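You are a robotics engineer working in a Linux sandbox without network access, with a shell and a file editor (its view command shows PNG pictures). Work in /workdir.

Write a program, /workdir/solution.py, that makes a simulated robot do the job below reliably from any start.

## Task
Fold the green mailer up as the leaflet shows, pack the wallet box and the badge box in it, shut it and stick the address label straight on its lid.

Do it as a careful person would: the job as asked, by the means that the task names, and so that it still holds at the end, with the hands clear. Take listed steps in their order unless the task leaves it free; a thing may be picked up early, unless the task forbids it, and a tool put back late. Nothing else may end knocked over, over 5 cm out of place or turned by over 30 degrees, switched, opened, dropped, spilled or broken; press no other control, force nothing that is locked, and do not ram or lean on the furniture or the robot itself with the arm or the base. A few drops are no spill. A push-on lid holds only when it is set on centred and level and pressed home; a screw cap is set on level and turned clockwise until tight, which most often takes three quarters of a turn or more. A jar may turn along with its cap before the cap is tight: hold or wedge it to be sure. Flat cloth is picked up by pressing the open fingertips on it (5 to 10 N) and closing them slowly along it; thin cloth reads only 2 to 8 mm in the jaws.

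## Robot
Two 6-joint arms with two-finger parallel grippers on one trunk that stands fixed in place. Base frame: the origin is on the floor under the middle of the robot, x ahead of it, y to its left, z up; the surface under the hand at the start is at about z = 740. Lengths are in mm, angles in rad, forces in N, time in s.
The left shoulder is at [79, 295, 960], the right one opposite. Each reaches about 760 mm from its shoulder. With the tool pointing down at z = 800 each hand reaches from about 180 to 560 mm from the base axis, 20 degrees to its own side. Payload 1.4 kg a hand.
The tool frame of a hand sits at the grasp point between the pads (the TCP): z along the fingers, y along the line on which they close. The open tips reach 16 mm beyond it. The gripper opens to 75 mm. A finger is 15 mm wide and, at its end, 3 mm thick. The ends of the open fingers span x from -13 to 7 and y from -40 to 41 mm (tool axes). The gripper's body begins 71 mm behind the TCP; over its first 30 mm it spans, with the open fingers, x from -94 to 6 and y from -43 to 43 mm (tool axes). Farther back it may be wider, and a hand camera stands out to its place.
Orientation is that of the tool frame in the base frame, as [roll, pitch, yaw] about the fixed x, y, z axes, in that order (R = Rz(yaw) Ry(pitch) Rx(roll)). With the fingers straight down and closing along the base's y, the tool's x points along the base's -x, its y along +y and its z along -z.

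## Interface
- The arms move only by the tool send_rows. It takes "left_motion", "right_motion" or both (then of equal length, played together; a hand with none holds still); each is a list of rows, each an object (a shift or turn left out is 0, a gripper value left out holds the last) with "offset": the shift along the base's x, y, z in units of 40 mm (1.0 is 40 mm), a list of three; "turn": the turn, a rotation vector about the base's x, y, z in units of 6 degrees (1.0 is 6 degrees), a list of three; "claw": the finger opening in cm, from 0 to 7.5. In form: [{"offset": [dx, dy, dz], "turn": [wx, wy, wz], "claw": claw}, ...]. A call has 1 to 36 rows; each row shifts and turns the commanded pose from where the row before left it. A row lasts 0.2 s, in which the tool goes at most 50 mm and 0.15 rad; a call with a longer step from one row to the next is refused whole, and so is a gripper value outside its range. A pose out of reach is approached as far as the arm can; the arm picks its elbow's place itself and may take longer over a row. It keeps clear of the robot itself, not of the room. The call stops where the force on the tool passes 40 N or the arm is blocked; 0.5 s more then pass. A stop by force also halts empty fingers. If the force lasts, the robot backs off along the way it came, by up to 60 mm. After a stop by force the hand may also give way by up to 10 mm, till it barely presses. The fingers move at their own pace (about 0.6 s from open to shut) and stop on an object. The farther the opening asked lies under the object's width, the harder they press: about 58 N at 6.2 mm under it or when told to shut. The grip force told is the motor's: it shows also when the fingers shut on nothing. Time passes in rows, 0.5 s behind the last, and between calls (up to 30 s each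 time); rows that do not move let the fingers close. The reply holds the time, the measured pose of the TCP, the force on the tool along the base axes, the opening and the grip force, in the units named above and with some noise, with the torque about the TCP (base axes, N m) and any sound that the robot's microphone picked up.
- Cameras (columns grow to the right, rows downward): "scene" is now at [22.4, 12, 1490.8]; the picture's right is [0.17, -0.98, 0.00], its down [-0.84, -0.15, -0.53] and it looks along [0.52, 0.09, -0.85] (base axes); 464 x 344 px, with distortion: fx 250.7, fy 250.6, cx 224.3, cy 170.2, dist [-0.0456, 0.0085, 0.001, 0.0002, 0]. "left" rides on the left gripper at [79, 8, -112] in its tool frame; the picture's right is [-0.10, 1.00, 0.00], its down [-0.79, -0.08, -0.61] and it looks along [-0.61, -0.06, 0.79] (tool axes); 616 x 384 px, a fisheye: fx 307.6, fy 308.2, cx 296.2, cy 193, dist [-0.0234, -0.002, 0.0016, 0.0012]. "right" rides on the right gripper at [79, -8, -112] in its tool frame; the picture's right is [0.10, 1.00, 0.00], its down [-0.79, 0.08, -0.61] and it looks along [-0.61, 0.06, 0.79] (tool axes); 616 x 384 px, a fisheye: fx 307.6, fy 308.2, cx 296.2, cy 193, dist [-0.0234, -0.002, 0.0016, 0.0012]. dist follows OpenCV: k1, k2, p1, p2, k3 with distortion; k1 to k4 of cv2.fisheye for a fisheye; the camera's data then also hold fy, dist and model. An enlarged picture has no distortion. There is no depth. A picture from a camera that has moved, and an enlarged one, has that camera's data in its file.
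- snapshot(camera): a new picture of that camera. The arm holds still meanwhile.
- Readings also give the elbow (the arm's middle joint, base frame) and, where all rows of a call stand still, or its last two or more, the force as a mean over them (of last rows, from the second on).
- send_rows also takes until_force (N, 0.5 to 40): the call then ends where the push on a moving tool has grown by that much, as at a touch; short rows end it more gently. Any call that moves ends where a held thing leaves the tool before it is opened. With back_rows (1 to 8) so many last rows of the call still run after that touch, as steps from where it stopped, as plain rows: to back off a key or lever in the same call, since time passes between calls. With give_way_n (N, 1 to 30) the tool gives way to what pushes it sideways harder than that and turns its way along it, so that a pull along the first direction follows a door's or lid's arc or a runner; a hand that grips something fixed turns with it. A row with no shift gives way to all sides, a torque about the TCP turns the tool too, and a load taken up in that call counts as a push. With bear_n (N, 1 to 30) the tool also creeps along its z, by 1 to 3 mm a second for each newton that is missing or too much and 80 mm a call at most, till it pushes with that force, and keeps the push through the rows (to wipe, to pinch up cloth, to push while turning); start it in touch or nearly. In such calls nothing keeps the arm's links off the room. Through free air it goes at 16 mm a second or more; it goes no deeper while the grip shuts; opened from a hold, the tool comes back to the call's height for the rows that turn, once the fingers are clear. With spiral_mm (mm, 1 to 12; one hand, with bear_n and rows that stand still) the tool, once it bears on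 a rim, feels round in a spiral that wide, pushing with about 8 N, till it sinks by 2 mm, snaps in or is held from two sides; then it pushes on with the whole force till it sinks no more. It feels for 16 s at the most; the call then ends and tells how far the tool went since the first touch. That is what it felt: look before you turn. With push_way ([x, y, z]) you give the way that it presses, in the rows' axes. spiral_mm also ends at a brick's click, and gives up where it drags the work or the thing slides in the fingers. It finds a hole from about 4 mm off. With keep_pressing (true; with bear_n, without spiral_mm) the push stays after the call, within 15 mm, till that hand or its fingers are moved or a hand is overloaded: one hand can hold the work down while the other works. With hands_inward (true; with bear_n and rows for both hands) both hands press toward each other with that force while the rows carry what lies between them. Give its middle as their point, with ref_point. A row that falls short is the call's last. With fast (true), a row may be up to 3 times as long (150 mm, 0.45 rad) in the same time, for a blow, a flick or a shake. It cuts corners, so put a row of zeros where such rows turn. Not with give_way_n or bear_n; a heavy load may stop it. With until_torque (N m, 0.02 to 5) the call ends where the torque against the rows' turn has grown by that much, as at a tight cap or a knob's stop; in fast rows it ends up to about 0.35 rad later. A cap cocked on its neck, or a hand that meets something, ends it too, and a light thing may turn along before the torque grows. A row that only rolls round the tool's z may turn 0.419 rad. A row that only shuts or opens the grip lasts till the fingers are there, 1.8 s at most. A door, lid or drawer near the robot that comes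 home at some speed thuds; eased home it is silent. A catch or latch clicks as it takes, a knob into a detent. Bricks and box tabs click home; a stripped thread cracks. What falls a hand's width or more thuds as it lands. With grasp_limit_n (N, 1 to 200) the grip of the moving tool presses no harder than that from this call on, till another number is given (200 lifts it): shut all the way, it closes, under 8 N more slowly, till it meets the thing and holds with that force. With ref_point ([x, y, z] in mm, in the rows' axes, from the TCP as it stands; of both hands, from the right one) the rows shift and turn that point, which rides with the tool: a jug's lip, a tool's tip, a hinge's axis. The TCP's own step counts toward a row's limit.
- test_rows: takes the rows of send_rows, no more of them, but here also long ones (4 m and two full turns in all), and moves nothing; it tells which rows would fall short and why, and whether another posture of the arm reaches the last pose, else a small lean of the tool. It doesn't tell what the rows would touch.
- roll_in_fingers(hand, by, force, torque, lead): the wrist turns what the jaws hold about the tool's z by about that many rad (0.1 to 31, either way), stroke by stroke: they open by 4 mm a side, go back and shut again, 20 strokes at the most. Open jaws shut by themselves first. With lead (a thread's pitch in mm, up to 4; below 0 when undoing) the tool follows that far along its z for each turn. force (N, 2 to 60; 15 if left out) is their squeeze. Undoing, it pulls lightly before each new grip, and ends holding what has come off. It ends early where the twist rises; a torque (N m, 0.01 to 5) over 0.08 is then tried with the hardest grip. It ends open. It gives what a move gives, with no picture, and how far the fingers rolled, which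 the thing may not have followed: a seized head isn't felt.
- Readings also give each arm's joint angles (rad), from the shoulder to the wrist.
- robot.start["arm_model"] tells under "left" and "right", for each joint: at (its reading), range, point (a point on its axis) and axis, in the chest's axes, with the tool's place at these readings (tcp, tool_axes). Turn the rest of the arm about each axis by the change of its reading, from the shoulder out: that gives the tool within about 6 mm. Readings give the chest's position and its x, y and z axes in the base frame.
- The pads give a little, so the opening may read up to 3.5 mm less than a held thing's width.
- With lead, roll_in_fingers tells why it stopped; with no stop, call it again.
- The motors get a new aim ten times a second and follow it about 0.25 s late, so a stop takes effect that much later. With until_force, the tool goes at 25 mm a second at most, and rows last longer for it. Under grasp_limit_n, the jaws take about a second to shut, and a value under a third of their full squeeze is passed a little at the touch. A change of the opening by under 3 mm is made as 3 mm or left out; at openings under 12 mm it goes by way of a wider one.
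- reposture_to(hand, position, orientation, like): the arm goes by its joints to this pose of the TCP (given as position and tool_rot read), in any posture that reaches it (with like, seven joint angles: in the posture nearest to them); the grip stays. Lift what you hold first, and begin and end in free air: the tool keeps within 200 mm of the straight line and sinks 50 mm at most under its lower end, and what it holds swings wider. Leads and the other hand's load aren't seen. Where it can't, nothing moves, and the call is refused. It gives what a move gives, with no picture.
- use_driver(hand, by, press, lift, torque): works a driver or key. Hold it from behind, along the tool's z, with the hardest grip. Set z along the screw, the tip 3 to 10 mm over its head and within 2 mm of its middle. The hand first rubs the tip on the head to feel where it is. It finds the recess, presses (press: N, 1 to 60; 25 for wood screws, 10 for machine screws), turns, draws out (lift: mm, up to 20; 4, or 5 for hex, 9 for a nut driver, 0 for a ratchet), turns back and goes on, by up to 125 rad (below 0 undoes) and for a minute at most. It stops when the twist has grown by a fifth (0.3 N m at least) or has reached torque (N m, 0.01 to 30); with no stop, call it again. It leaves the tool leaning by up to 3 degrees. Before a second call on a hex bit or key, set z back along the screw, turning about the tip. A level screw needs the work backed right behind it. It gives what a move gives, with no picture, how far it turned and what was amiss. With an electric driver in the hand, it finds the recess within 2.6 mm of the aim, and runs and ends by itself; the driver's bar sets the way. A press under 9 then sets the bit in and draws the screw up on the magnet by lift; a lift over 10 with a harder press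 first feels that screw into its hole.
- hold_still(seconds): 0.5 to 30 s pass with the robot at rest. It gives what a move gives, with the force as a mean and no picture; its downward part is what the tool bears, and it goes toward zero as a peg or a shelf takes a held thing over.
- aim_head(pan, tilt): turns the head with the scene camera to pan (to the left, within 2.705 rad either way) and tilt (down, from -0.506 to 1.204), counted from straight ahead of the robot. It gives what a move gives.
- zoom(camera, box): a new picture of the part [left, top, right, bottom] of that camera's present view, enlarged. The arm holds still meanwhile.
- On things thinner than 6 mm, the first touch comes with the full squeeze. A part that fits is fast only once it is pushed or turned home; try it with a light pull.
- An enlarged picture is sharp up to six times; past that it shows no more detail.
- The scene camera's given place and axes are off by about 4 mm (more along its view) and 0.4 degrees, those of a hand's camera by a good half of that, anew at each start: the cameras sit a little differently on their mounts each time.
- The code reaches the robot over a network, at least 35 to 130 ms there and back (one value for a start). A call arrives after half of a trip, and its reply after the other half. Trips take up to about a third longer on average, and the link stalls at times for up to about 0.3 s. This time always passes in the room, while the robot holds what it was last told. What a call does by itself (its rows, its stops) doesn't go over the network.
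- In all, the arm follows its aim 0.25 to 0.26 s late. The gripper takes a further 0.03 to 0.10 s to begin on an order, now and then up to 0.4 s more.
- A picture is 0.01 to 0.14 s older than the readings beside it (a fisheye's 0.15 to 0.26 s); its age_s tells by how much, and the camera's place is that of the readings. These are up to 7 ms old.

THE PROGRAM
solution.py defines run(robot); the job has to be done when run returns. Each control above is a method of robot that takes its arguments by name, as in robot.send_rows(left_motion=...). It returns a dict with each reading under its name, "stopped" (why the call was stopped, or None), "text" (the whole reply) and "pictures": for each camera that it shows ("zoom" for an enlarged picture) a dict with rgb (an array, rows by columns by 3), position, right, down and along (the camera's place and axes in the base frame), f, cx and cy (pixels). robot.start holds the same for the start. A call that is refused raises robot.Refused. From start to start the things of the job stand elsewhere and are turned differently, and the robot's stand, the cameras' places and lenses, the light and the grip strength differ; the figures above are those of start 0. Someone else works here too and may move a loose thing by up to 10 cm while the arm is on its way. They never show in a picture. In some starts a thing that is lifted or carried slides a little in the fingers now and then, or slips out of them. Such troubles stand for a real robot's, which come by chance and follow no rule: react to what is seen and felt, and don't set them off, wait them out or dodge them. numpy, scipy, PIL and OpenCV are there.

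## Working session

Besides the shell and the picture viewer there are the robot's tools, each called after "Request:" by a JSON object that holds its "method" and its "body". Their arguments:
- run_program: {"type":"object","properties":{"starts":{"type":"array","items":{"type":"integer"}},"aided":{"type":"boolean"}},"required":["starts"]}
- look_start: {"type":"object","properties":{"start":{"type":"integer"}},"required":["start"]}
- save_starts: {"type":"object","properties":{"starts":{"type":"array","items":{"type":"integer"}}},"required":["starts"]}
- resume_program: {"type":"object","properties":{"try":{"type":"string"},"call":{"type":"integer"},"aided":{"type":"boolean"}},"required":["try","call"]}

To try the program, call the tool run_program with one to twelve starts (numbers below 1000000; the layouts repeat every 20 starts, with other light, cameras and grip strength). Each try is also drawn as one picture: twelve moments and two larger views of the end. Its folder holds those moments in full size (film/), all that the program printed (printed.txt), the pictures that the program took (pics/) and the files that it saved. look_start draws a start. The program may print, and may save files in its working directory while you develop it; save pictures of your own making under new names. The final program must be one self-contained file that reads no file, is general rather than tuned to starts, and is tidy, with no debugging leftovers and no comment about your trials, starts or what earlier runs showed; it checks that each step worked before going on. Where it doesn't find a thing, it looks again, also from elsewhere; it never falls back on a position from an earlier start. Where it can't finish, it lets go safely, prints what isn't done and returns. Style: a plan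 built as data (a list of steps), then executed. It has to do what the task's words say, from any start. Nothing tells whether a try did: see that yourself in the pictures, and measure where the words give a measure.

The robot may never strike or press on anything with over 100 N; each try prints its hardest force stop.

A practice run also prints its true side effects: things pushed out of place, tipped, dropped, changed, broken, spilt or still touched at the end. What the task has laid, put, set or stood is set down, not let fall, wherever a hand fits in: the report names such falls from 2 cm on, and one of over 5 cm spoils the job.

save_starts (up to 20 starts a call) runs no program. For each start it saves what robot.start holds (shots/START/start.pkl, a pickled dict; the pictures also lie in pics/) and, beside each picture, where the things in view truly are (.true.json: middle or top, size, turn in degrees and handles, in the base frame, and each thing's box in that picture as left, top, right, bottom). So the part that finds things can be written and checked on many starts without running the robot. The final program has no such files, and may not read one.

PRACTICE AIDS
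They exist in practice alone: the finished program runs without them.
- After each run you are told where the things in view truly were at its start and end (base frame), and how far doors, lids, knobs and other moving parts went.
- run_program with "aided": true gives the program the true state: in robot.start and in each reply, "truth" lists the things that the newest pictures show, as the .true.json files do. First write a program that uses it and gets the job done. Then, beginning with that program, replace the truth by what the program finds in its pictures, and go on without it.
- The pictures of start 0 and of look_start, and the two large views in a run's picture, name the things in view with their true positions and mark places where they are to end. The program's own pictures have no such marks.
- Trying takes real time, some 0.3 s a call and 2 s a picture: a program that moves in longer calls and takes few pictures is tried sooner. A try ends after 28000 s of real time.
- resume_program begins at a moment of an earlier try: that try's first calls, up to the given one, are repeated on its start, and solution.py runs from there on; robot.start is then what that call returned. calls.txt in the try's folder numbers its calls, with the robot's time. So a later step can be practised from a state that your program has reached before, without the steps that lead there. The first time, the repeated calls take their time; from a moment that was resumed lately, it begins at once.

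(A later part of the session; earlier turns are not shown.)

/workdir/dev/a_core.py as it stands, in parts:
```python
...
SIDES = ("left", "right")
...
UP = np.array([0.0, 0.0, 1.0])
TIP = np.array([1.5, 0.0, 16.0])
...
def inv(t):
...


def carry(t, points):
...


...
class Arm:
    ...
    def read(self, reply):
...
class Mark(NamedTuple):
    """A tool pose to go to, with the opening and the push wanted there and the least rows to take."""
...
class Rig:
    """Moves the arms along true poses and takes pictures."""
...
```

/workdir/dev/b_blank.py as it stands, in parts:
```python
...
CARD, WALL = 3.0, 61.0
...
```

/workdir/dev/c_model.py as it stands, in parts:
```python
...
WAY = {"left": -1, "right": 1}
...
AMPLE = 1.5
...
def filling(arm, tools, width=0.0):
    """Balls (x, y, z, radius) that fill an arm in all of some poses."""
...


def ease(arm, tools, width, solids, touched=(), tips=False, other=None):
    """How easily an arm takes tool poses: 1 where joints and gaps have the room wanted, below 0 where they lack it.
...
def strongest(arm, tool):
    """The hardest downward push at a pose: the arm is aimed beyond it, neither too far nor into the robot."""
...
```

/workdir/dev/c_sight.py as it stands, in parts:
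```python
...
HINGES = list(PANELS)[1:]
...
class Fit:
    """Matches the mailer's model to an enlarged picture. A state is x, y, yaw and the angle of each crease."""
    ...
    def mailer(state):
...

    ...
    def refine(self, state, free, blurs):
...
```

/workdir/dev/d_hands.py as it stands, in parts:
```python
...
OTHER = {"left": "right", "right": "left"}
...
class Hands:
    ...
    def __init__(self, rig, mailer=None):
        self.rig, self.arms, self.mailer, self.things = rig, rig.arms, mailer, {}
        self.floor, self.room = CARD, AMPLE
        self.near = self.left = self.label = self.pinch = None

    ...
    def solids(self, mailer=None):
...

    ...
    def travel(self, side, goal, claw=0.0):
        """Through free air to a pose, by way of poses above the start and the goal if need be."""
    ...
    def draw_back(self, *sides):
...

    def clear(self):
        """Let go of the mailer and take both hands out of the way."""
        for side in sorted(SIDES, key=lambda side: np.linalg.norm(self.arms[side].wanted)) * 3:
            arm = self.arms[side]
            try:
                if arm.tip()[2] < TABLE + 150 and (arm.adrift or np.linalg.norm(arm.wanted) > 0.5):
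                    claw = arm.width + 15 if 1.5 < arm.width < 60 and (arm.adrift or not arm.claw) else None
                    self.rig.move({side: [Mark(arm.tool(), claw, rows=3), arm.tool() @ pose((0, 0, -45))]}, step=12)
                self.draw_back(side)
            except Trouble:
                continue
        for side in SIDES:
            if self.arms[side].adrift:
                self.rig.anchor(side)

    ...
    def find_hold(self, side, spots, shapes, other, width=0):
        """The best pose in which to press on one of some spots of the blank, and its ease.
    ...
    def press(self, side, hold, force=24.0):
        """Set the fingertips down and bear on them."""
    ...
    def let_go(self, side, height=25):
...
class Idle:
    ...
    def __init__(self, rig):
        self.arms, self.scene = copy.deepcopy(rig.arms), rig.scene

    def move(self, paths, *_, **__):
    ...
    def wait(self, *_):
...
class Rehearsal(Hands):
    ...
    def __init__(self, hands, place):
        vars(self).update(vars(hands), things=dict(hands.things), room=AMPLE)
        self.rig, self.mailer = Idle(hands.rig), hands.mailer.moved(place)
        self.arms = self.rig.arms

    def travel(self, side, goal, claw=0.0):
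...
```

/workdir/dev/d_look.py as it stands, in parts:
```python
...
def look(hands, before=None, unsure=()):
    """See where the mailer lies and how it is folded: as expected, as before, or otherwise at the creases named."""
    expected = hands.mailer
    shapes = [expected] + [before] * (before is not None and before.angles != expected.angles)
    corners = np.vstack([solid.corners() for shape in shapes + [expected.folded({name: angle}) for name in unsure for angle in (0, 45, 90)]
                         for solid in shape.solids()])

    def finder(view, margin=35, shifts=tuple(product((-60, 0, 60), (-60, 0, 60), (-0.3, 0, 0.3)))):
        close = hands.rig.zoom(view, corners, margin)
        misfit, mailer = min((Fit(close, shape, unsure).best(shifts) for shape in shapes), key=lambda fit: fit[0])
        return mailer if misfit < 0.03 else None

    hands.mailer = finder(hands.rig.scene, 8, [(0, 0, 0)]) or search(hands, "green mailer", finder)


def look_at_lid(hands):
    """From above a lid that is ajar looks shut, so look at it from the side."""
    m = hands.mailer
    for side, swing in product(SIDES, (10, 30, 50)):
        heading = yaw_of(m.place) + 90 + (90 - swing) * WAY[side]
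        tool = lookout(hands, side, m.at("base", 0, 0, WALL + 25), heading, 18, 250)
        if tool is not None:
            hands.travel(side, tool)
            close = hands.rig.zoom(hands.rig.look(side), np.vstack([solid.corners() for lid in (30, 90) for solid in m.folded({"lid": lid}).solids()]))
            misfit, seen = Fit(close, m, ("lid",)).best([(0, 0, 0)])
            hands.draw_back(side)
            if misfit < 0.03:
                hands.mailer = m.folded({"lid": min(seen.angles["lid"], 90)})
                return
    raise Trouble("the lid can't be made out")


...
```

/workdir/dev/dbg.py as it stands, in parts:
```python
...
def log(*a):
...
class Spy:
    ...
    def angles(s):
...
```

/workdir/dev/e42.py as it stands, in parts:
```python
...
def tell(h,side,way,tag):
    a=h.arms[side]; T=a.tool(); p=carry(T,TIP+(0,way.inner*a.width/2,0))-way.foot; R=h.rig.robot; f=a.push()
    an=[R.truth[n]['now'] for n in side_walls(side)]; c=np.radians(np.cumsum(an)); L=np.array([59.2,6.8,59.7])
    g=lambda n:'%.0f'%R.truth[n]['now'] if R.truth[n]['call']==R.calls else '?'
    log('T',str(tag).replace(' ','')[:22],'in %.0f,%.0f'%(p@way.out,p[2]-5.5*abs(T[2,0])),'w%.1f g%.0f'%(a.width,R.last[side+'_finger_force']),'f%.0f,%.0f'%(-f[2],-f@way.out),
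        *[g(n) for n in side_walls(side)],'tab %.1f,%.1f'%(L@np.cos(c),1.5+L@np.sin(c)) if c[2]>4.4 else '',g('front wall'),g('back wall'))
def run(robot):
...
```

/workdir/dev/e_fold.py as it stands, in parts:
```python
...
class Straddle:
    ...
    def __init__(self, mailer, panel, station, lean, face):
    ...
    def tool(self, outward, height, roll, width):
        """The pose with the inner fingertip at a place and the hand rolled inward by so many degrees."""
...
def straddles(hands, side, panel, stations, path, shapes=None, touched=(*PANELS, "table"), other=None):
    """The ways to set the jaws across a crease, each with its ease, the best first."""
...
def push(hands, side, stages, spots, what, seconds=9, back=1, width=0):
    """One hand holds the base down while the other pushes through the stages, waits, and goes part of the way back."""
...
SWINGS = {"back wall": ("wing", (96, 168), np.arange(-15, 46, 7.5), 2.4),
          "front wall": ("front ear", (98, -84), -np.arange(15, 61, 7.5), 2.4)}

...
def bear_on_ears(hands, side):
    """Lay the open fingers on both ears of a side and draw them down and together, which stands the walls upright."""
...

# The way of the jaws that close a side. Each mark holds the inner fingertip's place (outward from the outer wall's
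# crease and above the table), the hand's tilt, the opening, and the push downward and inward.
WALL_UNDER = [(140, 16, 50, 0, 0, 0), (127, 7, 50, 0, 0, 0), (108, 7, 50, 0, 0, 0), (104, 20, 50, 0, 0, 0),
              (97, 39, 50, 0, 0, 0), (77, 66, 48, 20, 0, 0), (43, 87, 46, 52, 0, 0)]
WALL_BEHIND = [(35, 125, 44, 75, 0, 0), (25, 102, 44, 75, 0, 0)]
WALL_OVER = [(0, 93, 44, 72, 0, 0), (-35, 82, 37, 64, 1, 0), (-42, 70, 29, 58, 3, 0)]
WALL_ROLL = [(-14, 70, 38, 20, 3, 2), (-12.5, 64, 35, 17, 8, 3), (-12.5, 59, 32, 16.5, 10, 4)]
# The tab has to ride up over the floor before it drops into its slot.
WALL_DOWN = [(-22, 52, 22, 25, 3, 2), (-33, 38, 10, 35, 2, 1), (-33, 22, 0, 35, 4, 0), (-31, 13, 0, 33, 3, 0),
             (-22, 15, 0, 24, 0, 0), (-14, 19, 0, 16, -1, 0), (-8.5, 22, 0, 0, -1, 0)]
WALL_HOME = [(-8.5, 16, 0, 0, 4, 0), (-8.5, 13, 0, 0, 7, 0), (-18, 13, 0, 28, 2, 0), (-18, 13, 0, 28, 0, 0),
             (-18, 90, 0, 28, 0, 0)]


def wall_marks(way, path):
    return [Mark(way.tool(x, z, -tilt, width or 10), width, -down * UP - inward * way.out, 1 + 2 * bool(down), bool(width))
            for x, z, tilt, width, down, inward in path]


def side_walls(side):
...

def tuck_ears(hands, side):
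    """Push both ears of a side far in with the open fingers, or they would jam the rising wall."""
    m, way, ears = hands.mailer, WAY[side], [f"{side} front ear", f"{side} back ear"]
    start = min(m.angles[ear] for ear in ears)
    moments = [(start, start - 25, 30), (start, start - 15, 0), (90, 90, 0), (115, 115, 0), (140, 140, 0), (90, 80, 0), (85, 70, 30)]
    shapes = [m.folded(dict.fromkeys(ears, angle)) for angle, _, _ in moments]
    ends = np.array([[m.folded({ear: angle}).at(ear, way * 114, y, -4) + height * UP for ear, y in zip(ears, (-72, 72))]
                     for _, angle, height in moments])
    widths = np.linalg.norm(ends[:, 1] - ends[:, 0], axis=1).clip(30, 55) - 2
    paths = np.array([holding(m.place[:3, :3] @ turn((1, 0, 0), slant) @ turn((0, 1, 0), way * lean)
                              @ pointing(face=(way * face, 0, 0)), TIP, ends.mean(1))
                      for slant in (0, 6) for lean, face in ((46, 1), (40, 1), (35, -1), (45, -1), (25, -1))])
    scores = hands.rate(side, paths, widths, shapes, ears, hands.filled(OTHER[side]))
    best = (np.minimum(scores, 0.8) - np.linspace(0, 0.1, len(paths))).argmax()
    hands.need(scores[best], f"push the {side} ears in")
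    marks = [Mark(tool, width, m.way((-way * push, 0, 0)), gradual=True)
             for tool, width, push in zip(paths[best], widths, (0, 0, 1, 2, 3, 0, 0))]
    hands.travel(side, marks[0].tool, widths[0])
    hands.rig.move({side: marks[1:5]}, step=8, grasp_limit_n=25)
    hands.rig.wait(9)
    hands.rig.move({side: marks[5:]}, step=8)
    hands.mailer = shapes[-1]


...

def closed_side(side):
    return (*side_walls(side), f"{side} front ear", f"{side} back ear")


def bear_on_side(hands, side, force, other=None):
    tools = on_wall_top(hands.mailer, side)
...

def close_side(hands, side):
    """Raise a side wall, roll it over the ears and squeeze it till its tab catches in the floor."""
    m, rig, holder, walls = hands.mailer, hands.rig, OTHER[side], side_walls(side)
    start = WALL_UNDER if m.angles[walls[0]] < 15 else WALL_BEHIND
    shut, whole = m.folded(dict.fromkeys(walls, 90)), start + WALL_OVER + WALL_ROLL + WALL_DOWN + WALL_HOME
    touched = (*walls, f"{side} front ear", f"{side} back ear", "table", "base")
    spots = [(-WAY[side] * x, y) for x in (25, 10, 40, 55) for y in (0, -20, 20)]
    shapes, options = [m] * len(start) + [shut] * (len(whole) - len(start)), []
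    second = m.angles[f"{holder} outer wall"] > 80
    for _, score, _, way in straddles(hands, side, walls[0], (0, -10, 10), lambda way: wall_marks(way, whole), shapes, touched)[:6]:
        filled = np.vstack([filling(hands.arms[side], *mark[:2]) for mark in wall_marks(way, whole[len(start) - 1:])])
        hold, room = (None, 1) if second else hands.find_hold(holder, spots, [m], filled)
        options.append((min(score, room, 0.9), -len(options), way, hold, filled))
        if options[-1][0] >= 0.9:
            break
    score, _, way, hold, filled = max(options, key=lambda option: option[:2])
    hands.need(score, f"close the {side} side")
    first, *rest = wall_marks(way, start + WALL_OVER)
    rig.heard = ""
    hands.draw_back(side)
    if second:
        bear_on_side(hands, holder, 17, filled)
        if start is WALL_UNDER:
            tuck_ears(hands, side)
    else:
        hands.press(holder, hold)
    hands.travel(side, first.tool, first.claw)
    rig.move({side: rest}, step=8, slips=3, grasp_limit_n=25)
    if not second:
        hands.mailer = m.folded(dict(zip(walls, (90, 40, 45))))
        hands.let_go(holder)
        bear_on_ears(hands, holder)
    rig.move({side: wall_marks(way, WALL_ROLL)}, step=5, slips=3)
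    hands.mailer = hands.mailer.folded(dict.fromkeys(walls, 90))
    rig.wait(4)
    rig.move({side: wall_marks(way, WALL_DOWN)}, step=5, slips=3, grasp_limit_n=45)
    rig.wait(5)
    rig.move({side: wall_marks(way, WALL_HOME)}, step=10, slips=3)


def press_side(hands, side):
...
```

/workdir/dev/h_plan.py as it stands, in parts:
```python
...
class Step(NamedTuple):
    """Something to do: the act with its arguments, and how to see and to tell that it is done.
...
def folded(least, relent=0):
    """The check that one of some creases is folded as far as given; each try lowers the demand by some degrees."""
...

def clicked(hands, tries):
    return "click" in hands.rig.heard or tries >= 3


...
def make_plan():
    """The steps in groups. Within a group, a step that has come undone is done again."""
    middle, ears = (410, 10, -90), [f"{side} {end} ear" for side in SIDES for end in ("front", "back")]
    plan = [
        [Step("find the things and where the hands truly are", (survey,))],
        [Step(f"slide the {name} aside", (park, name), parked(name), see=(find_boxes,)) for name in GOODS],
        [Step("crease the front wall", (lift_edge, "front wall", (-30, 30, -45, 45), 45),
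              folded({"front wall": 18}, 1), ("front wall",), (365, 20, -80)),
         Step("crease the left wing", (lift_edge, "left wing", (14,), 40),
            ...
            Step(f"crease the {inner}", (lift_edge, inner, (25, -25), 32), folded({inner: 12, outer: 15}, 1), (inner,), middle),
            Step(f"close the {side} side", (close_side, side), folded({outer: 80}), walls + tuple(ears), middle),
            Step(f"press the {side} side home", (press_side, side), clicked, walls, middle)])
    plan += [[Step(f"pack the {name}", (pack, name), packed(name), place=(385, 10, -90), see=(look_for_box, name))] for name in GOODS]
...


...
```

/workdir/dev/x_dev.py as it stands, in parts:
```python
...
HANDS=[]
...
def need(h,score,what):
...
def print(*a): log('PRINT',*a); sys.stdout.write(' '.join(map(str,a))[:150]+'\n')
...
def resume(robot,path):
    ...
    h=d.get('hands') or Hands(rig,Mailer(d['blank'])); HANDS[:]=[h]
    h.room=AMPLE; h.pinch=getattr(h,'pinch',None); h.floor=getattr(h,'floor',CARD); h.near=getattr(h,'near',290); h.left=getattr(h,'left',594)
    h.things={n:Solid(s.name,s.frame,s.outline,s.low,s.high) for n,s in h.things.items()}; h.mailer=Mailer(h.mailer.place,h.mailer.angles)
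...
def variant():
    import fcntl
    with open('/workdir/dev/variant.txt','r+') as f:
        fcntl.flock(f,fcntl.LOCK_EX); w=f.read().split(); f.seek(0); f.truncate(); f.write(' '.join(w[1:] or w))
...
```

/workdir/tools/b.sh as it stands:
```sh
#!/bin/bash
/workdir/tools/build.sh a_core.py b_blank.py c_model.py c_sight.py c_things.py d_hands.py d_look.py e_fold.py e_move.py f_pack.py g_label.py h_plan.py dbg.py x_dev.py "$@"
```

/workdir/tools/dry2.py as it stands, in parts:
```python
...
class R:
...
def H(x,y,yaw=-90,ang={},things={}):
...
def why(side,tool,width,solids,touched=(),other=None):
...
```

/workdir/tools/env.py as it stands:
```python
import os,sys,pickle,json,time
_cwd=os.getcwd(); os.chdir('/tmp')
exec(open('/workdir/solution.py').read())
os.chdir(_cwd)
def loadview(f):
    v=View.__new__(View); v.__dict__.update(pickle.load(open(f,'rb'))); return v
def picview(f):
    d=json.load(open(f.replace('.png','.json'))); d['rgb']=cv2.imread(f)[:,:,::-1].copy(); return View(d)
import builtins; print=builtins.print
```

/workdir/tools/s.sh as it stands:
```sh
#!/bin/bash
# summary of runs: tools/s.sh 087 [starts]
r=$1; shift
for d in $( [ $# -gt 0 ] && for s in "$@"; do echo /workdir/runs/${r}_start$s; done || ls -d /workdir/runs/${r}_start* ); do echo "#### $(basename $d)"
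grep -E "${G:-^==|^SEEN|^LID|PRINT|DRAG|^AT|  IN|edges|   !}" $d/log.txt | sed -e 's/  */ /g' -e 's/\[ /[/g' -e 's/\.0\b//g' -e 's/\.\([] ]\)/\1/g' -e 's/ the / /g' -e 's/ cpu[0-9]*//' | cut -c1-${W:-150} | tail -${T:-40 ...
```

```bash
cd /workdir; tail -12 runs/095_start5/log.txt | cut -c1-200; echo; head -12 runs/096_start5/log.txt | cut -c1-200;  tail -5 runs/096_start5/log.txt | cut -c1-200
```

```text
T (-8.5,22,0,0,-1,0) in -9,18 w9 g32 f-3,-0 90 70 110
282 close l -79,-13,22 m0,3,4 f0,0,2 w14 LIW=106 LOW=89 LWT=70 M=[375,-10,744]-89 ROW=2 t2
T (-11,26,0,14,0,0) in -11,22 w14 g0 f-2,-0 90 70 106
283 close l -79,-12,23 m-1,2,4 f0,0,2 w9 LIW=110 LOW=90 LWT=69 M=[375,-9,744]-89 RFE=74 ROW=1
T (-8.5,26,0,0,0,0) in -9,22 w9 g10 f-2,-0 90 70 110
284 close l -80,-13,16 m0,3,1 f0,0,-12 w9 M=[375,-9,741]-89 RBE=74 RFE=73 ROW=0 t0
T (-8.5,16,0,0,12,0) in -8,15 w9 g10 f12,0 90 70 110
285 close l -81,-11,87 m2,1,4 f0,0,2 w28 LIW=107 LLW=-7 LOW=89 M=[375,-9,742]-89
T (-18,90,0,28,0,0) in -16,86 w28 g0 f-2,-0 90 70 107
286 clear l -84,-18,127 m3,0,4 f0,0,2 w43 BW=82 FW=91
288 clear r 101,-1,74 m1,-1,5 f2,0,2 w40 BW=80 FW=82 L=-0 LFE=80 M=[359,3,741]-80 RBE=60 RFE=60
SEEN FW=64? BW=81? LFE=20(80) LOW=55(51) LWT=85(50) LIW=79(63) RFE=78(61) RBE=60? [360.   3.] -82 [359.0, 3.0, 741.0] -80.0 fit 19

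score 0.6688852310180664 lean 10.0 strongest 39.075561970728316
260 press r 42,9,0 m-2,11,7 f-1,1,-17 w0 BW=72 FW=76 LBE=75 LFE=76 M=[373,-8,741]-88 RBE=75 RFE=75 t0
262 close l -74,-9,52 m7,-1,5 f1,0,-3 w58 FW=75 LBE=102 LFE=106 LIW=47 LOW=94 LWT=40
T over in -35,65 w58.2 g0 f3,1 94 40 47  76 72
  need stand the walls up 0.61
266 bear_ r 76,-4,46 m-8,4,6 f-5,2,-14 w25 LBE=90 LFE=89 LIW=46 LLW=-4 LOW=90 LWT=45 M=[373,-10,741]-88 RBE=78 RFE=80
267 close l -74,-12,28 m2,2,2 f4,1,-21 w41 FW=91 LBE=89 LIW=40 LOW=88 LWT=92 RBE=79 RFE=82
T (-23,47,55,42,22,1) in -21,44 w41.0 g13 f21,4 88 93 41  91 ?
269 close l -74,-12,28 m2,2,2 f4,1,-21 w41 LWT=93 RBE=80 RFE=83
T (-23,47,55,42,22,1) in -21,44 w41.3 g13 f21,4 88 93 41  91 ?
   ! 270 ['stopped in row 36 (left hand): the held thing left the tool; the commanded pose is now the measured one']
271 move l -72,-13,16 m-1,3,1 f0,0,0 w22 FW=87 LIW=76 LOW=89 LWT=88 M=[376,-10,741]-89 RBE=76 RFE=74 ROW=1
284 close l -81,-10,86 m1,0,5 f0,0,3 w28 LLW=-7 RBE=72 RFE=70
T (-18,90,0,28,0,0) in -17,85 w28.5 g0 f-3,-0 90 80 99 tab -7.5,2.2 ? ?
285 clear l -82,-17,127 m2,0,3 f0,0,2 w44 BW=83 FW=88
287 clear r 99,-1,73 m1,-1,6 f3,-1,3 w39 BW=88 L=-1 M=[376,7,741]-89 RBE=60 RFE=60 TF=-0
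288 trave r 446,-116,212 m-4,-2,8 f-1,-2,11 w0 LFE=89 LLW=-7 LOW=89
```

```bash
cd /workdir; cat dev/c_sight.py
```

```text
# ---------------------------------------------------------------- seeing how the mailer is folded

HINGES = list(PANELS)[1:]


def panel_faces(name):
    """The faces of a panel, anticlockwise from outside, and whether each is green: cut edges are brown."""
    outline = PANELS[name][1]
    creases = [(at[:2], out[:2]) for other, (parent, _, at, out) in PANELS.items() if parent and name in (other, parent)]
    faces = [([(*p, CARD) for p in outline], 1), ([(*p, 0) for p in outline[::-1]], 1)]
    for a, b in zip(outline, np.roll(outline, -1, 0)):
        creased = any(abs((a - at) @ out) + abs((b - at) @ out) < 3 for at, out in creases)
        faces.append(([(*a, 0), (*b, 0), (*b, CARD), (*a, CARD)], int(creased)))
    return [(list(PANELS).index(name), corners + corners[-1:] * (8 - len(corners)), green) for corners, green in faces]


OWNERS, CORNERS, GREEN = map(np.array, zip(*[face for name in PANELS for face in panel_faces(name)]))


def ramp(value, low, high):
    return np.clip((value - low) / (high - low), 0, 1).astype(np.float32)


class Tints:
    """For each pixel, how surely it shows green card, something yellow, dark or white, or the wooden table."""

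    def __init__(self, view):
        image, self.known = cv2.GaussianBlur(view.rgb.astype(np.float32), (0, 0), 0.5), view.hidden == 0
        total = image.sum(-1) + 15
        lead = (image[..., 1] - image[..., ::2].max(-1)) / total
        full = np.median(lead[lead > 0.04]) if (lead > 0.04).any() else 0.12
        self.green = ramp(lead / max(full, 0.08), 0.1, 0.7)
        warm = (lead < 0.01) & (image[..., 0] - image[..., 2] > 0.045 * total) & (total > 200)
        ratio = (image + 5) / ((np.median(image[warm], 0) if warm.any() else np.array([180, 160, 125])) + 5)
        cool, light = np.log(ratio[..., 2] / ratio[..., 0]), ratio.mean(-1)
        self.yellow = ramp(-cool, 0.35, 0.65) * ramp(light, 0.25, 0.4)
        self.dark = ramp(light, 0.8, 0.45) * ramp(cool - np.minimum(light - 0.4, 0), 0.05, 0.2) * (1 - self.green)
        self.white = ramp(light, 0.7, 0.95) * ramp(cool, 0.12, 0.24) * (1 - self.green)
        self.wood = np.clip(1 - self.green - self.yellow - self.dark - self.white, 0, 1) * ramp(light, 0.25, 0.4)

    def votes(self, tint):
        """For each pixel: 1 for the tint, -1 for card or table, 0 for what is hidden or may be print."""
        return (getattr(self, tint) - self.wood - self.green * (tint != "green")) * self.known


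def closed(mask, size):
    return cv2.morphologyEx(mask, cv2.MORPH_CLOSE, cv2.getStructuringElement(cv2.MORPH_ELLIPSE, (size, size)))


def opened(mask, size):
    return 1 - closed(1 - mask, size)


def draw(view, mailer):
    """Where an enlarged picture would show the mailer's green."""
    frames = inv(view.pose) @ np.array([mailer.frames[name] for name in PANELS])
    corners = carry(frames[OWNERS], CORNERS)
    normals = np.cross(corners[:, 1] - corners[:, 0], corners[:, 2] - corners[:, 1])
    offsets = (normals * corners[:, 0]).sum(1)
    at = corners[..., :2] / corners[..., 2:] * view.focal + view.centre
    size = view.rgb.shape[1::-1]
    low, high = np.clip(at.min(1), 0, size).astype(int), np.clip(at.max(1) + 2, 0, size).astype(int)
    u, v = [((np.arange(n) - c) / f).astype(np.float32) for n, c, f in zip(size, view.centre, view.focal)]
    nearness, green = np.zeros((2, *size[::-1]), np.float32)
    for i in np.flatnonzero((offsets < 0) & (high > low).all(1)):
        (left, top), (right, bottom) = low[i], high[i]
        inside = np.zeros((bottom - top, right - left), np.uint8)
        cv2.fillConvexPoly(inside, np.round((at[i] - low[i]) * 16).astype(np.int32), 1, shift=4)
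        a, b, c = (normals[i] / offsets[i]).tolist()
        near = np.minimum(a * u[left:right] + (b * v[top:bottom, None] + c), 1 / corners[i, :, 2].min(), dtype=np.float32)
        shown = (inside > 0) & (near > nearness[top:bottom, left:right])
        np.copyto(nearness[top:bottom, left:right], near, where=shown)
        np.copyto(green[top:bottom, left:right], GREEN[i], where=shown)
    return green


class Fit:
    """Matches the mailer's model to an enlarged picture. A state is x, y, yaw and the angle of each crease."""

    STEPS = np.r_[0.6, 0.6, 0.25, [0.5 if name in ("back wall", "lid") else 1.0 for name in HINGES]]

    def __init__(self, view, expected, unsure):
        tints = Tints(view)
        others = closed(opened(np.clip(2 * (tints.yellow + tints.dark + tints.white), 0, 1), 5), 15)
        self.view, self.seen, self.bare = view, tints.green, 1 - cv2.dilate(others, np.ones((3, 3)))
        self.expected = np.r_[expected.place[:2, 3], yaw_of(expected.place), [expected.angles[name] for name in HINGES]]
        self.spread = np.r_[200, 200, 60, [50 if name in unsure else 4 for name in HINGES]]
        # The outside of the lid is printed, so only its outline counts once it shows.
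        self.grain = 15 if expected.angles["lid"] > 45 else 1
        self.seen = closed(self.seen, self.grain)

    def drawn(self, state):
        green = draw(self.view, self.mailer(state))
        return closed(green, self.grain) if self.grain > 1 else green

    @staticmethod
    def mailer(state):
        return Mailer(flat(*state[:3]), dict(zip(HINGES, state[3:])))

    def misfit(self, state, blur):
        wrong = cv2.GaussianBlur((self.drawn(state) - self.seen) * self.bare, (0, 0), blur)
        every = max(1, int(blur))
        return wrong[::every, ::every].ravel() * every * 0.45

    def cost(self, state):
        wrong = self.misfit(state, 1.0)
        return wrong @ wrong + 8 * np.log1p(((state - self.expected) / self.spread) ** 2 / 8).sum()

    def refine(self, state, free, blurs):
        state = state.copy()
        for blur in blurs:
            probes = np.diag(self.STEPS * blur)[free]
            jac = np.array([(self.misfit(state + d, blur) - self.misfit(state - d, blur)) / (2 * d.sum()) for d in probes])
            for _ in range(3):
                off = ((state - self.expected) / self.spread)[free]
                pull = 1 / (1 + off**2 / 8) / self.spread[free] ** 2
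                change = np.linalg.solve(jac @ jac.T + np.diag(pull + 0.1 / probes.sum(1) ** 2),
                                         -jac @ self.misfit(state, blur) - pull * off * self.spread[free])
                state[free] += change
                state[3:] = state[3:].clip(-5, 145)
        return state

    def sweep(self, state, index):
        """The best state that differs from this one in a single crease."""
        angles = np.r_[state[index], np.arange(0, 125, 3.0)]
        return min((np.r_[state[:index], angle, state[index + 1:]] for angle in angles), key=self.cost)

    def best(self, shifts):
        """How badly the best state fits, and its mailer; shifts (x, y and rad) tell where to begin."""
        place, every = np.arange(3), np.arange(len(self.expected))
        unsure = [i for i in every[3:] if self.spread[i] > 10]
        guesses = [self.expected + np.r_[x, y, np.degrees(yaw), 0 * every[3:]] for x, y, yaw in shifts]
        state = min((self.refine(guess, place, (12, 6, 3)) for guess in guesses), key=self.cost)
        for swept in (unsure, unsure, every[3:]):
            for index in swept:
                state = self.sweep(state, index)
            state = min(state, self.refine(state, every, (3, 1.5)), key=self.cost)
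        drawn = self.drawn(state)
        wrong = cv2.GaussianBlur((drawn - self.seen) * self.bare, (0, 0), 1.5) * cv2.dilate(drawn, np.ones((13, 13)))
        return (wrong**2).sum() / ((drawn * self.bare).sum() + 1), self.mailer(state)
```

```bash
cd /workdir; python3 - <<'E'
s=open('dev/e_fold.py').read()
a=s.index("# The way of the jaws that close a side."); b=s.index("def wall_marks")
s=s[:a]+'''# The way of the jaws that close a side. Each mark holds the inner fingertip's place (outward from the outer wall's
# crease and above the table), the hand's tilt, the opening, and the push downward and inward.
WALL_UNDER = [(140, 16, 50, 0, 0, 0), (127, 7, 50, 0, 0, 0), (108, 7, 50, 0, 0, 0), (104, 20, 50, 0, 0, 0),
              (97, 39, 50, 0, 0, 0), (77, 66, 48, 20, 0, 0), (43, 87, 46, 52, 0, 0), (0, 93, 44, 72, 0, 0),
              (-35, 82, 37, 64, 1, 0), (-42, 70, 29, 58, 3, 0)]
WALL_BEHIND = [(28, 100, 55, 60, 0, 0), (21, 77, 55, 60, 0, 0), (-6, 82, 55, 60, 0, 1), (-20, 88, 55, 60, 0, 1),
               (-33, 88, 55, 60, 0, 2), (-34, 74, 48, 52, 1, 2)]
# The flat of the finger folds the wall's top as far as it goes; its spring then drives the tab down into the slot.
WALL_IRON = [(-30, 70, 45, 46, 1, 2), (-21, 62, 55, 39, 1, 2), (-21, 56, 55, 39, 6, 2), (-21, 50, 55, 39, 18, 2),
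             (-22, 48, 55, 41, 22, 1)]
WALL_DOWN = [(-28, 52, 35, 37, 2, 2), (-33, 40, 10, 35, 2, 1), (-33, 28, 0, 35, 3, 0), (-22, 22, 0, 24, 2, 0),
             (-14, 18, 0, 16, 2, 0), (-8.5, 14, 0, 0, 3, 0)]
WALL_AGAIN = [(-11, 13, 0, 14, 1, 0), (-8.5, 12, 0, 0, 3, 0)]
WALL_UP = [(-14, 13, 0, 16, 0, 0), (-25, 24, 0, 27, 0, 1), (-35, 46, 12, 38, 0, 2), (-37, 63, 32, 46, 0, 2)]
WALL_OFF = [(-22, 58, 55, 41, 0, 0), (-22, 74, 55, 58, 0, 0), (8, 105, 50, 58, 0, 0)]


'''+s[b:]
a=s.index("def close_side")
s=s[:a]+'''def close_side(hands, side):
    """Raise a side wall, fold it over the ears and squeeze it till its tab clicks into the floor."""
    m, rig, holder, walls = hands.mailer, hands.rig, OTHER[side], side_walls(side)
    rise = WALL_UNDER if m.angles[walls[0]] < 35 else WALL_BEHIND
    shut, whole = m.folded(dict.fromkeys(walls, 90)), rise + WALL_IRON + WALL_DOWN + WALL_OFF
    spots = [(-WAY[side] * x, y) for x in (25, 10, 40, 55) for y in (0, -20, 20)]
    shapes, options = [m] * (len(rise) - 3) + [shut] * (len(whole) - len(rise) + 3), []
    second = m.angles[f"{holder} outer wall"] > 80
    for _, score, _, way in straddles(hands, side, walls[0], (0, -10, 10), lambda way: wall_marks(way, whole),
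                                      shapes, (*closed_side(side), "table", "base"))[:8]:
        marks = wall_marks(way, whole[len(rise) - 4:])
        filled = np.vstack([filling(hands.arms[side], *mark[:2]) for mark in marks])
        hold, room = (None, 1) if second else hands.find_hold(holder, spots, [m], filled)
        strength = (strongest(hands.arms[side], wall_marks(way, WALL_IRON)[-1].tool) - 14) / 9
        options.append((min(score, room, strength, 0.9), -len(options), way, hold, filled))
        if options[-1][0] >= 0.9:
            break
    score, _, way, hold, filled = max(options, key=lambda option: option[:2])
    hands.need(score, f"close the {side} side")

    def go(path, step=6):
        rig.move({side: wall_marks(way, path)}, step=step, slips=5, grasp_limit_n=30)

    hands.draw_back(side)
    if second:
        bear_on_side(hands, holder, 17, filled)
        if rise is WALL_UNDER:
            tuck_ears(hands, side)
    else:
        hands.press(holder, hold)
    hands.travel(side, *wall_marks(way, rise)[0][:2])
    go(rise[1:], 8)
    if not second:
        hands.mailer = m.folded(dict(zip(walls, (90, 40, 45))))
        hands.let_go(holder)
        bear_on_ears(hands, holder)
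    rig.heard = ""
    go(WALL_IRON)
    for _ in range(3):
        if "click" in rig.heard:
            break
        rig.wait(9)
        go(WALL_DOWN + 2 * WALL_AGAIN + WALL_UP + WALL_IRON)
    go(WALL_OFF, 10)
    upright = dict.fromkeys((*closed_side(side), "front wall", "back wall"), 89)
    hands.mailer = hands.mailer.folded(upright if "click" in rig.heard else dict(zip(walls, (55, 50, 65))))
    if "click" in rig.heard:
        hands.latched |= set(upright)
'''
s=s.replace('''def closed_side(side):
    return (*side_walls(side), f"{side} front ear", f"{side} back ear")


''','')
s=s.replace('''def tuck_ears(''','''def closed_side(side):
    return (*side_walls(side), f"{side} front ear", f"{side} back ear")


def tuck_ears(''')
open('dev/e_fold.py','w').write(s)

s=open('dev/d_hands.py').read()
s=s.replace("self.floor, self.room = CARD, AMPLE\n","self.floor, self.room, self.latched = CARD, AMPLE, set()\n")
s=s.replace("things=dict(hands.things), room=AMPLE)","things=dict(hands.things), latched=set(hands.latched), room=AMPLE)")
s=s.replace("        self.arms, self.scene = copy.deepcopy(rig.arms), rig.scene\n","        self.arms, self.scene, self.heard = copy.deepcopy(rig.arms), rig.scene, \"\"\n")
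s=s.replace("claw = arm.width + 15 if","claw = min(arm.width + 22, 75) if")
open('dev/d_hands.py','w').write(s)

s=open('dev/c_sight.py').read()
s=s.replace("def __init__(self, view, expected, unsure):","def __init__(self, view, expected, unsure, latched):")
s=s.replace("        # The outside of the lid is printed","        self.loose = [3 + i for i, name in enumerate(HINGES) if name not in latched]\n        # The outside of the lid is printed")
s=s.replace("""        place, every = np.arange(3), np.arange(len(self.expected))
        unsure = [i for i in every[3:] if self.spread[i] > 10]
        guesses = [self.expected + np.r_[x, y, np.degrees(yaw), 0 * every[3:]] for x, y, yaw in shifts]
        state = min((self.refine(guess, place, (12, 6, 3)) for guess in guesses), key=self.cost)
        for swept in (unsure, unsure, every[3:]):""","""        place, unsure = [0, 1, 2], [i for i in self.loose if self.spread[i] > 10]
        guesses = [self.expected + np.r_[x, y, np.degrees(yaw), np.zeros(len(HINGES))] for x, y, yaw in shifts]
        state = min((self.refine(guess, place, (12, 6, 3)) for guess in guesses), key=self.cost)
        for swept in (unsure, unsure, self.loose):""")
s=s.replace("self.refine(state, every, (3, 1.5))","self.refine(state, place + self.loose, (3, 1.5))")
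open('dev/c_sight.py','w').write(s)

s=open('dev/d_look.py').read()
s=s.replace("shapes = [expected] + [before] * (before is not None and before.angles != expected.angles)",
 "shapes = [expected]\n    if before is not None and before.angles != expected.angles:\n        shapes.append(before.folded({name: expected.angles[name] for name in hands.latched}))")
s=s.replace("Fit(close, shape, unsure)","Fit(close, shape, unsure, hands.latched)").replace('Fit(close, m, ("lid",))','Fit(close, m, ("lid",), hands.latched)')
open('dev/d_look.py','w').write(s)

s=open('dev/h_plan.py').read()
s=s.replace('''def clicked(hands, tries):
    return "click" in hands.rig.heard or tries >= 3
''','''def latched(wall):
    return lambda hands, tries: wall in hands.latched
''')
s=s.replace('''            Step(f"close the {side} side", (close_side, side), folded({outer: 80}), walls + tuple(ears), middle),
            Step(f"press the {side} side home", (press_side, side), clicked, walls, middle)])''','''            Step(f"close the {side} side", (close_side, side), latched(outer), walls + tuple(ears), middle)])''')
open('dev/h_plan.py','w').write(s)
s=open('dev/x_dev.py').read()
s=s.replace("h.room=AMPLE; h.pinch","h.latched=getattr(h,'latched',set(n for s in SIDES if h.mailer.angles[s+' outer wall']>80 for n in (*closed_side(s),'front wall','back wall'))); h.mailer=h.mailer.folded(dict.fromkeys(h.latched,89)); h.room=AMPLE; h.pinch")
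open('dev/x_dev.py','w').write(s)
E
cat > dev/e43.py <<'E'
_wm=wall_marks
WAYS=[]
def wall_marks(way,path):
    WAYS[:]=[way,path]; return _wm(way,path)
_mv=Rig.move
def mv(rig,paths,*a,**k):
    if sys._getframe(1).f_code.co_name!='go': return _mv(rig,paths,*a,**k)
    (side,marks),=paths.items(); way,path=WAYS
    cuts=[i+1 for i,p in enumerate(path) if p in CUTS or i==len(path)-1]
    for i,j in zip([0]+cuts,cuts):
        _mv(rig,{side:marks[i:j]},*a,**k); tell(HANDS[0],side,way,path[j-1])
Rig.move=mv
CUTS=[]
def tell(h,side,way,tag):
    a=h.arms[side]; T=a.tool(); p=carry(T,TIP+(0,way.inner*a.width/2,0))-way.foot; R=h.rig.robot; f=a.push()
    an=[R.truth[n]['now'] for n in side_walls(side)]; c=np.radians(np.cumsum(an)); L=np.array([59.2,6.8,59.7])
    g=lambda n:'%.0f'%R.truth[n]['now'] if R.truth[n]['call']==R.calls else '?'
    log('T',str(tag).replace(' ','')[:22],'in %.0f,%.0f'%(p@way.out,p[2]-5.5*abs(T[2,0])),'w%.1f'%a.width,'f%.0f,%.0f'%(-f[2],-f@way.out),
        *[g(n) for n in side_walls(side)],'tab %.1f,%.1f'%(L@np.cos(c),1.5+L@np.sin(c)) if c[2]>4.4 else '',g('front wall'),g('back wall'))
def run(robot):
    exec(open('/workdir/dev/variant.txt').read(),globals())
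    go(robot,CK,STOPAT)
E
cat > dev/variant.txt <<'E'
CK,STOPAT='091_start5/258','pack'
CUTS=[WALL_DOWN[-1],WALL_UP[0],WALL_UP[-1]]
E
tools/b.sh e43.py; python3 tools/dry2.py "
for s in SIDES: chart(f'close the {s} side',xs=(350,380,410,440),ys=(-30,10,50))"
```

```text
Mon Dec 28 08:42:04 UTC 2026
close the left side
 y -30   0  0  0  0 |  2  2  3  4 | -3 -5 -3 -3
 y  10   0  0  0  0 |  3  4  4  4 | -5 -2  0  0
 y  50   0  0  0  0 | -1  0  2  3 | -5  0  0  2
   3.6s each
close the right side
 y -30  -3 -3 -2  0 |  0  2  4  5 | -5 -4 -7 -5
 y  10  -3 -3 -3 -3 |  0  3  3  3 | -7 -7 -5 -4
 y  50  -3 -3 -3 -3 |  0  0  1  0 | -3 -1  0  0
   0.2s each
```

```bash
cd /workdir; cat > /tmp/f.py <<'E'
exec(open('/workdir/tools/dry2.py').read())
def test(side,x,y,yaw,n=3):
    ang,_=state(f'close the {side} side'); h=H(x,y,yaw,ang); m=h.mailer; walls=side_walls(side); rise=WALL_UNDER
    shut, whole = m.folded(dict.fromkeys(walls, 90)), rise + WALL_IRON + WALL_DOWN + WALL_OFF
    shapes=[m] * (len(rise) - 3) + [shut] * (len(whole) - len(rise) + 3); touched=(*closed_side(side), "table", "base")
    for _,score,_,way in straddles(h,side,walls[0],(0,-10,10),lambda way:wall_marks(way,whole),shapes,touched)[:n]:
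        R=inv(m.place)[:3,:3]@way.rot; mk=wall_marks(way,whole)
        e=[ease(h.arms[side],k.tool[None],k.claw,h.solids(s),touched,True)[0] for k,s in zip(mk,shapes)]; i=int(np.argmin(e))
        print(side,x,y,yaw,'%.2f lean%d cam%+d st%d'%(score,round(np.degrees(np.arcsin(R[1,2]))),np.sign(R[1,0]),round(carry(inv(m.place),way.foot)[1])),'F%.0f'%strongest(h.arms[side],wall_marks(way,WALL_IRON)[-1].tool),whole[i],why(side,mk[i].tool,mk[i].claw,h.solids(shapes[i]),touched)[10:])
for side in SIDES:
  for p in ((410,10,-90),(375,0,-88),(410,0,-105),(410,0,-75)): test(side,*p,n=2)
E
python3 /tmp/f.py pass
```

```text
left 410 10 -90 0.84 lean20 cam-1 st-10 F21 (140, 16, 50, 0, 0, 0) 155 table#2:2.53 J5:3.20
left 410 10 -90 0.87 lean30 cam-1 st10 F18 (140, 16, 50, 0, 0, 0) 143 table#2:2.32 J5:3.34
left 375 0 -88 0.57 lean20 cam-1 st0 F20 (-8.5, 14, 0, 0, 3, 0) 88 left wing#8:0.78 lid#6:1.35
left 375 0 -88 0.49 lean20 cam-1 st-10 F20 (140, 16, 50, 0, 0, 0) 153 table#2:2.53 robot#15:2.61
left 410 0 -105 0.93 lean40 cam-1 st10 F18 (-8.5, 14, 0, 0, 3, 0) 105 left wall top#1:1.04 left inner wall#1:1.17
left 410 0 -105 0.91 lean40 cam-1 st0 F18 (-8.5, 14, 0, 0, 3, 0) 105 left wall top#1:1.04 left inner wall#1:1.17
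left 410 0 -75 -0.19 lean10 cam-1 st-10 F20 (-8.5, 14, 0, 0, 3, 0) 75 left wing#8:-0.08 lid#6:0.47
left 410 0 -75 -0.31 lean10 cam-1 st0 F20 (-8.5, 14, 0, 0, 3, 0) 75 left wing#8:-0.88 lid#6:-0.34
right 410 10 -90 0.61 lean30 cam-1 st0 F17 (-8.5, 14, 0, 0, 3, 0) 90 lid#8:0.87 right wing#6:0.87
right 410 10 -90 0.53 lean30 cam-1 st-10 F17 (-8.5, 14, 0, 0, 3, 0) 90 front wall#-24:0.84 right wall top#1:1.58
right 375 0 -88 0.63 lean30 cam-1 st0 F18 (-8.5, 14, 0, 0, 3, 0) 88 right wing#6:0.87 lid#8:0.87
right 375 0 -88 0.54 lean30 cam-1 st-10 F17 (-8.5, 14, 0, 0, 3, 0) 88 front wall#-24:0.84 right wall top#1:1.58
right 410 0 -105 -0.31 lean10 cam-1 st0 F20 (-33, 40, 10, 35, 2, 1) 60 lid#8:-0.79 right wing#7:-0.78
right 410 0 -105 -0.36 lean0 cam-1 st0 F22 (-22, 22, 0, 24, 2, 0)  flap#11:-2.06 right wing#9:-2.00
right 410 0 -75 0.93 lean40 cam-1 st10 F18 (-8.5, 14, 0, 0, 3, 0) 75 right wall top#1:1.04 right inner wall#1:1.17
right 410 0 -75 0.71 lean30 cam-1 st0 F21 (-8.5, 14, 0, 0, 3, 0) 75 right wing#6:0.87 lid#8:0.87
```

```bash
cd /workdir; python3 - <<'E'
s=open('dev/e_fold.py').read()
s=s.replace('''def wall_marks(way, path):
    return [Mark(way.tool(x, z, -tilt, width or 10), width, -down * UP - inward * way.out, 1 + 2 * bool(down), bool(width))
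            for x, z, tilt, width, down, inward in path]''','''def wall_marks(way, path, hardest=0):
    return [Mark(way.tool(x, z, -tilt, width or 10), width, -min(down, hardest) * UP - inward * way.out,
                 1 + 2 * bool(down), bool(width)) for x, z, tilt, width, down, inward in path]''')
s=s.replace('''        strength = (strongest(hands.arms[side], wall_marks(way, WALL_IRON)[-1].tool) - 14) / 9
        options.append((min(score, room, strength, 0.9), -len(options), way, hold, filled))''','''        hardest = 1.1 * strongest(hands.arms[side], wall_marks(way, WALL_IRON)[-1].tool)
        options.append((min(score, room, (hardest - 14) / 7, 0.9), -len(options), way, hardest, hold, filled))''')
s=s.replace("score, _, way, hold, filled = max(options","score, _, way, hardest, hold, filled = max(options")
s=s.replace("rig.move({side: wall_marks(way, path)}, step=step","rig.move({side: wall_marks(way, path, hardest)}, step=step")
open('dev/e_fold.py','w').write(s)
E
sed -i 's/^def wall_marks(way,path):/def wall_marks(way,path,*a):/; s/return _wm(way,path)/return _wm(way,path,*a)/' dev/e43.py; tools/b.sh e43.py
```

```text
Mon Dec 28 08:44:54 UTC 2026
```

Request:
{"method": "resume_program", "body": {"try": "091_start5", "call": 258, "aided": true}}

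```text
start 5: the program ran to its end; ended at 1222 s after 86 calls; force stops 0; side effects: none; picture: runs/097_start5/film.png
truly, at the start (base frame, mm): green mailer middle [334.0, 62.0, 741.0], turned -57.0 degrees; wallet box middle [323.0, 293.0, 749.0], turned 141.0 degrees; green mailer inside top [338.0, 64.0, 743.0], turned -57.0 degrees; badge box middle [627.0, 306.0, 748.0], turned -71.0 degrees; address label middle [329.0, -351.0, 815.0], turned -79.0 degrees; green mailer left back ear middle [346.0, 191.0, 741.0], turned to 0.0 degrees (shut 90.0, open 0.0); green mailer left lid wing middle [420.0, 227.0, 741.0], turned to 0.0 degrees (shut 90.0, open 0.0); green mailer left outer wall middle [274.0, 158.0, 741.0], turned to -0.0 degrees (shut 90.0, open 0.0); green mailer left wall top middle [256.0, 185.0, 741.0], turned to -0.0 degrees (shut 90.0, open 0.0); green mailer back wall middle [403.0, 106.0, 741.0], turned to -0.0 degrees (shut 90.0, open 0.0); green mailer left inner wall middle [239.0, 212.0, 741.0], turned to -0.0 degrees (shut 90.0, open 0.0); green mailer right front ear middle [322.0, -67.0, 741.0], turned to -0.0 degrees (shut 90.0, open 0.0); green mailer front wall middle [266.0, 19.0, 741.0], turned to 0.0 degrees (shut 90.0, open 0.0); green mailer lid middle [470.0, 149.0, 741.0], turned to -0.0 degrees (shut 90.0, open 0.0); green mailer right outer wall middle [395.0, -33.0, 741.0], turned to -0.0 degrees (shut 90.0, open 0.0); green mailer left front ear middle [212.0, 106.0, 741.0], turned to -0.0 degrees (shut 90.0, open 0.0)
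truly, at the end (base frame, mm): green mailer middle [398.0, 180.0, 742.0], turned -61.0 degrees; wallet box middle [321.0, 396.0, 749.0], turned 142.0 degrees; green mailer inside top [402.0, 182.0, 743.0], turned -61.0 degrees; badge box middle [501.0, 394.0, 748.0], turned -72.0 degrees; address label middle [329.0, -351.0, 815.0], turned -79.0 degrees; green mailer left lid wing middle [401.0, 289.0, 851.0], turned to -7.5 degrees (shut 90.0, open 0.0); label feeder middle [369.0, -343.0, 777.0], turned -79.0 degrees; green mailer left wall top middle [359.0, 250.0, 800.0], turned to 92.4 degrees (shut 90.0, open 0.0); green mailer left outer wall middle [357.0, 253.0, 771.0], turned to 89.5 degrees (shut 90.0, open 0.0); green mailer left back ear middle [384.0, 265.0, 770.0], turned to 89.4 degrees (shut 90.0, open 0.0); green mailer left inner wall middle [361.0, 247.0, 772.0], turned to 86.9 degrees (shut 90.0, open 0.0); green mailer left front ear middle [333.0, 236.0, 770.0], turned to 89.4 degrees (shut 90.0, open 0.0); green mailer tuck flap middle [446.0, 207.0, 926.0], turned to -1.3 degrees (shut 90.0, open 0.0); green mailer lid middle [444.0, 206.0, 850.0], turned to -0.6 degrees (shut 90.0, open 0.0); green mailer back wall middle [443.0, 206.0, 771.0], turned to 89.4 degrees (shut 90.0, open 0.0); green mailer front wall middle [353.0, 155.0, 771.0], turned to 89.4 degrees (shut 90.0, open 0.0)
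truly, parts that move: green mailer left back ear turns from 90 (shut) to 0 (open) degrees: 0 at the start, 0 to 101.1 on the way, 89.4 at the end; green mailer left lid wing turns from 90 (shut) to 0 (open) degrees: 0 at the start, -7.6 to 0 on the way, -7.5 at the end; green mailer left outer wall turns from 90 (shut) to 0 (open) degrees: -0 at the start, -0 to 93.5 on the way, 89.5 at the end; green mailer left wall top turns from 90 (shut) to 0 (open) degrees: -0 at the start, -0.3 to 95 on the way, 92.4 at the end; green mailer back wall turns from 90 (shut) to 0 (open) degrees: -0 at the start, -0 to 89.4 on the way, 89.4 at the end; green mailer left inner wall turns from 90 (shut) to 0 (open) degrees: -0 at the start, -0 to 110.6 on the way, 86.9 at the end; green mailer right front ear turns from 90 (shut) to 0 (open) degrees: -0 at the start, -0 to 145.5 on the way, 89.4 at the end; green mailer front wall turns from 90 (shut) to 0 (open) degrees: 0 at the start, 0 to 91.5 on the way, 89.4 at the end
STOPPED STOP
```

```bash
cd /workdir; G='^==|^SEEN|^T |PRINT|DRAG|   !|need close' tools/s.sh 097
```

```text
#### 097_start5
== 258 close left side t856
 need close left side 0.67
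T (-42,70,29,58,3,0) in -35,65 w58.2 f2,1 94 40 49 76 72
T (-22,48,55,41,22,1) in -19,45 w40.6 f21,4 88 91 41 91 ?
T (-8.5,14,0,0,3,0) in -9,22 w9 f9,1 90 69 111 tab -6.4,3.4 91 ?
T (-14,13,0,16,0,0) in -10,13 w15.7 f0,0 90 71 103 tab -12.6,3.7 91 ?
T (-37,63,32,46,0,2) in -34,59 w44.8 f-1,2 86 56 62 92 ?
T (-22,48,55,41,22,1) in -18,45 w40.3 f22,5 88 80 66 91 ?
T (-8.5,14,0,0,3,0) in -6,14 w8.6 f4,1 90 70 110 tab -6.3,3.3 91 ?
T (-14,13,0,16,0,0) in -9,9 w15.7 f-0,0 90 70 109 tab -7.5,3.4 91 ?
T (-37,63,32,46,0,2) in -36,60 w45.1 f-2,2 90 70 109 tab -7.4,3.3 91 ?
T (-22,48,55,41,22,1) in -18,44 w41.6 f22,5 90 71 108 tab -7.5,3.2 91 ?
 ! 279 ['stopped in row 6 (left hand): held thing left tool; commanded pose is now measured one']
T (-8.5,14,0,0,3,0) in -6,8 w9 f2,0 90 71 109 tab -6.3,3.2 91 ?
T (-14,13,0,16,0,0) in -10,5 w15.7 f-1,0 90 74 104 tab -7.6,2.8 91 ?
T (-37,63,32,46,0,2) in -34,57 w44.8 f-2,1 90 75 104 tab -7.5,2.8 91 ?
 ! 283 ['heard: click']
T (-22,48,55,41,22,1) in -18,41 w41.6 f21,4 90 95 84 tab -7.5,0.5 91 ?
T (8,105,50,58,0,0) in 11,98 w58.2 f-1,-1 90 95 84 tab -7.5,0.5 ? ?
SEEN FW=89? BW=89? LFE=89 LBE=89? LOW=89 LWT=89 LIW=89? RFE=61 RBE=61? [356 3] -81 [358, 5, 741] -80 fit 7,7
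== 291 crease right inner wall t0
SEEN RFE=78 RIW=15 [354 2] -81 [356, 5, 742] -80 fit 6,6
== 310 close right side t0
 DRAG to [395 170] -60
SEEN [397 178] -61 [398, 181, 741] -61 fit 6
 need close right side 0.34
T (-42,70,29,58,3,0) in -33,65 w59.8 f3,1 90 55 31 ? ?
T (-22,48,55,41,22,1) in -21,43 w39.4 f15,2 88 98 29 ? ?
T (-8.5,14,0,0,3,0) in -10,17 w9.3 f5,0 90 72 108 tab -6.3,3.1 ? ?
 ! 336 ['heard: click']
T (-14,13,0,16,0,0) in -14,11 w15.7 f-0,-0 90 82 98 tab -7.6,2.1 ? ?
T (-37,63,32,46,0,2) in -37,52 w44.5 f-2,1 90 82 98 tab -7.5,2 ? ?
T (-22,48,55,41,22,1) in -22,43 w40.6 f15,2 90 95 84 tab -7.5,0.5 ? ?
T (8,105,50,58,0,0) in 6,99 w57.6 f-1,-2 90 95 84 tab -7.5,0.5 ? ?
SEEN RFE=89? RBE=89? ROW=89? RWT=89? RIW=89? [397 178] -61 [398, 180, 742] -61 fit 8,8
PRINT STOPPED STOP
```

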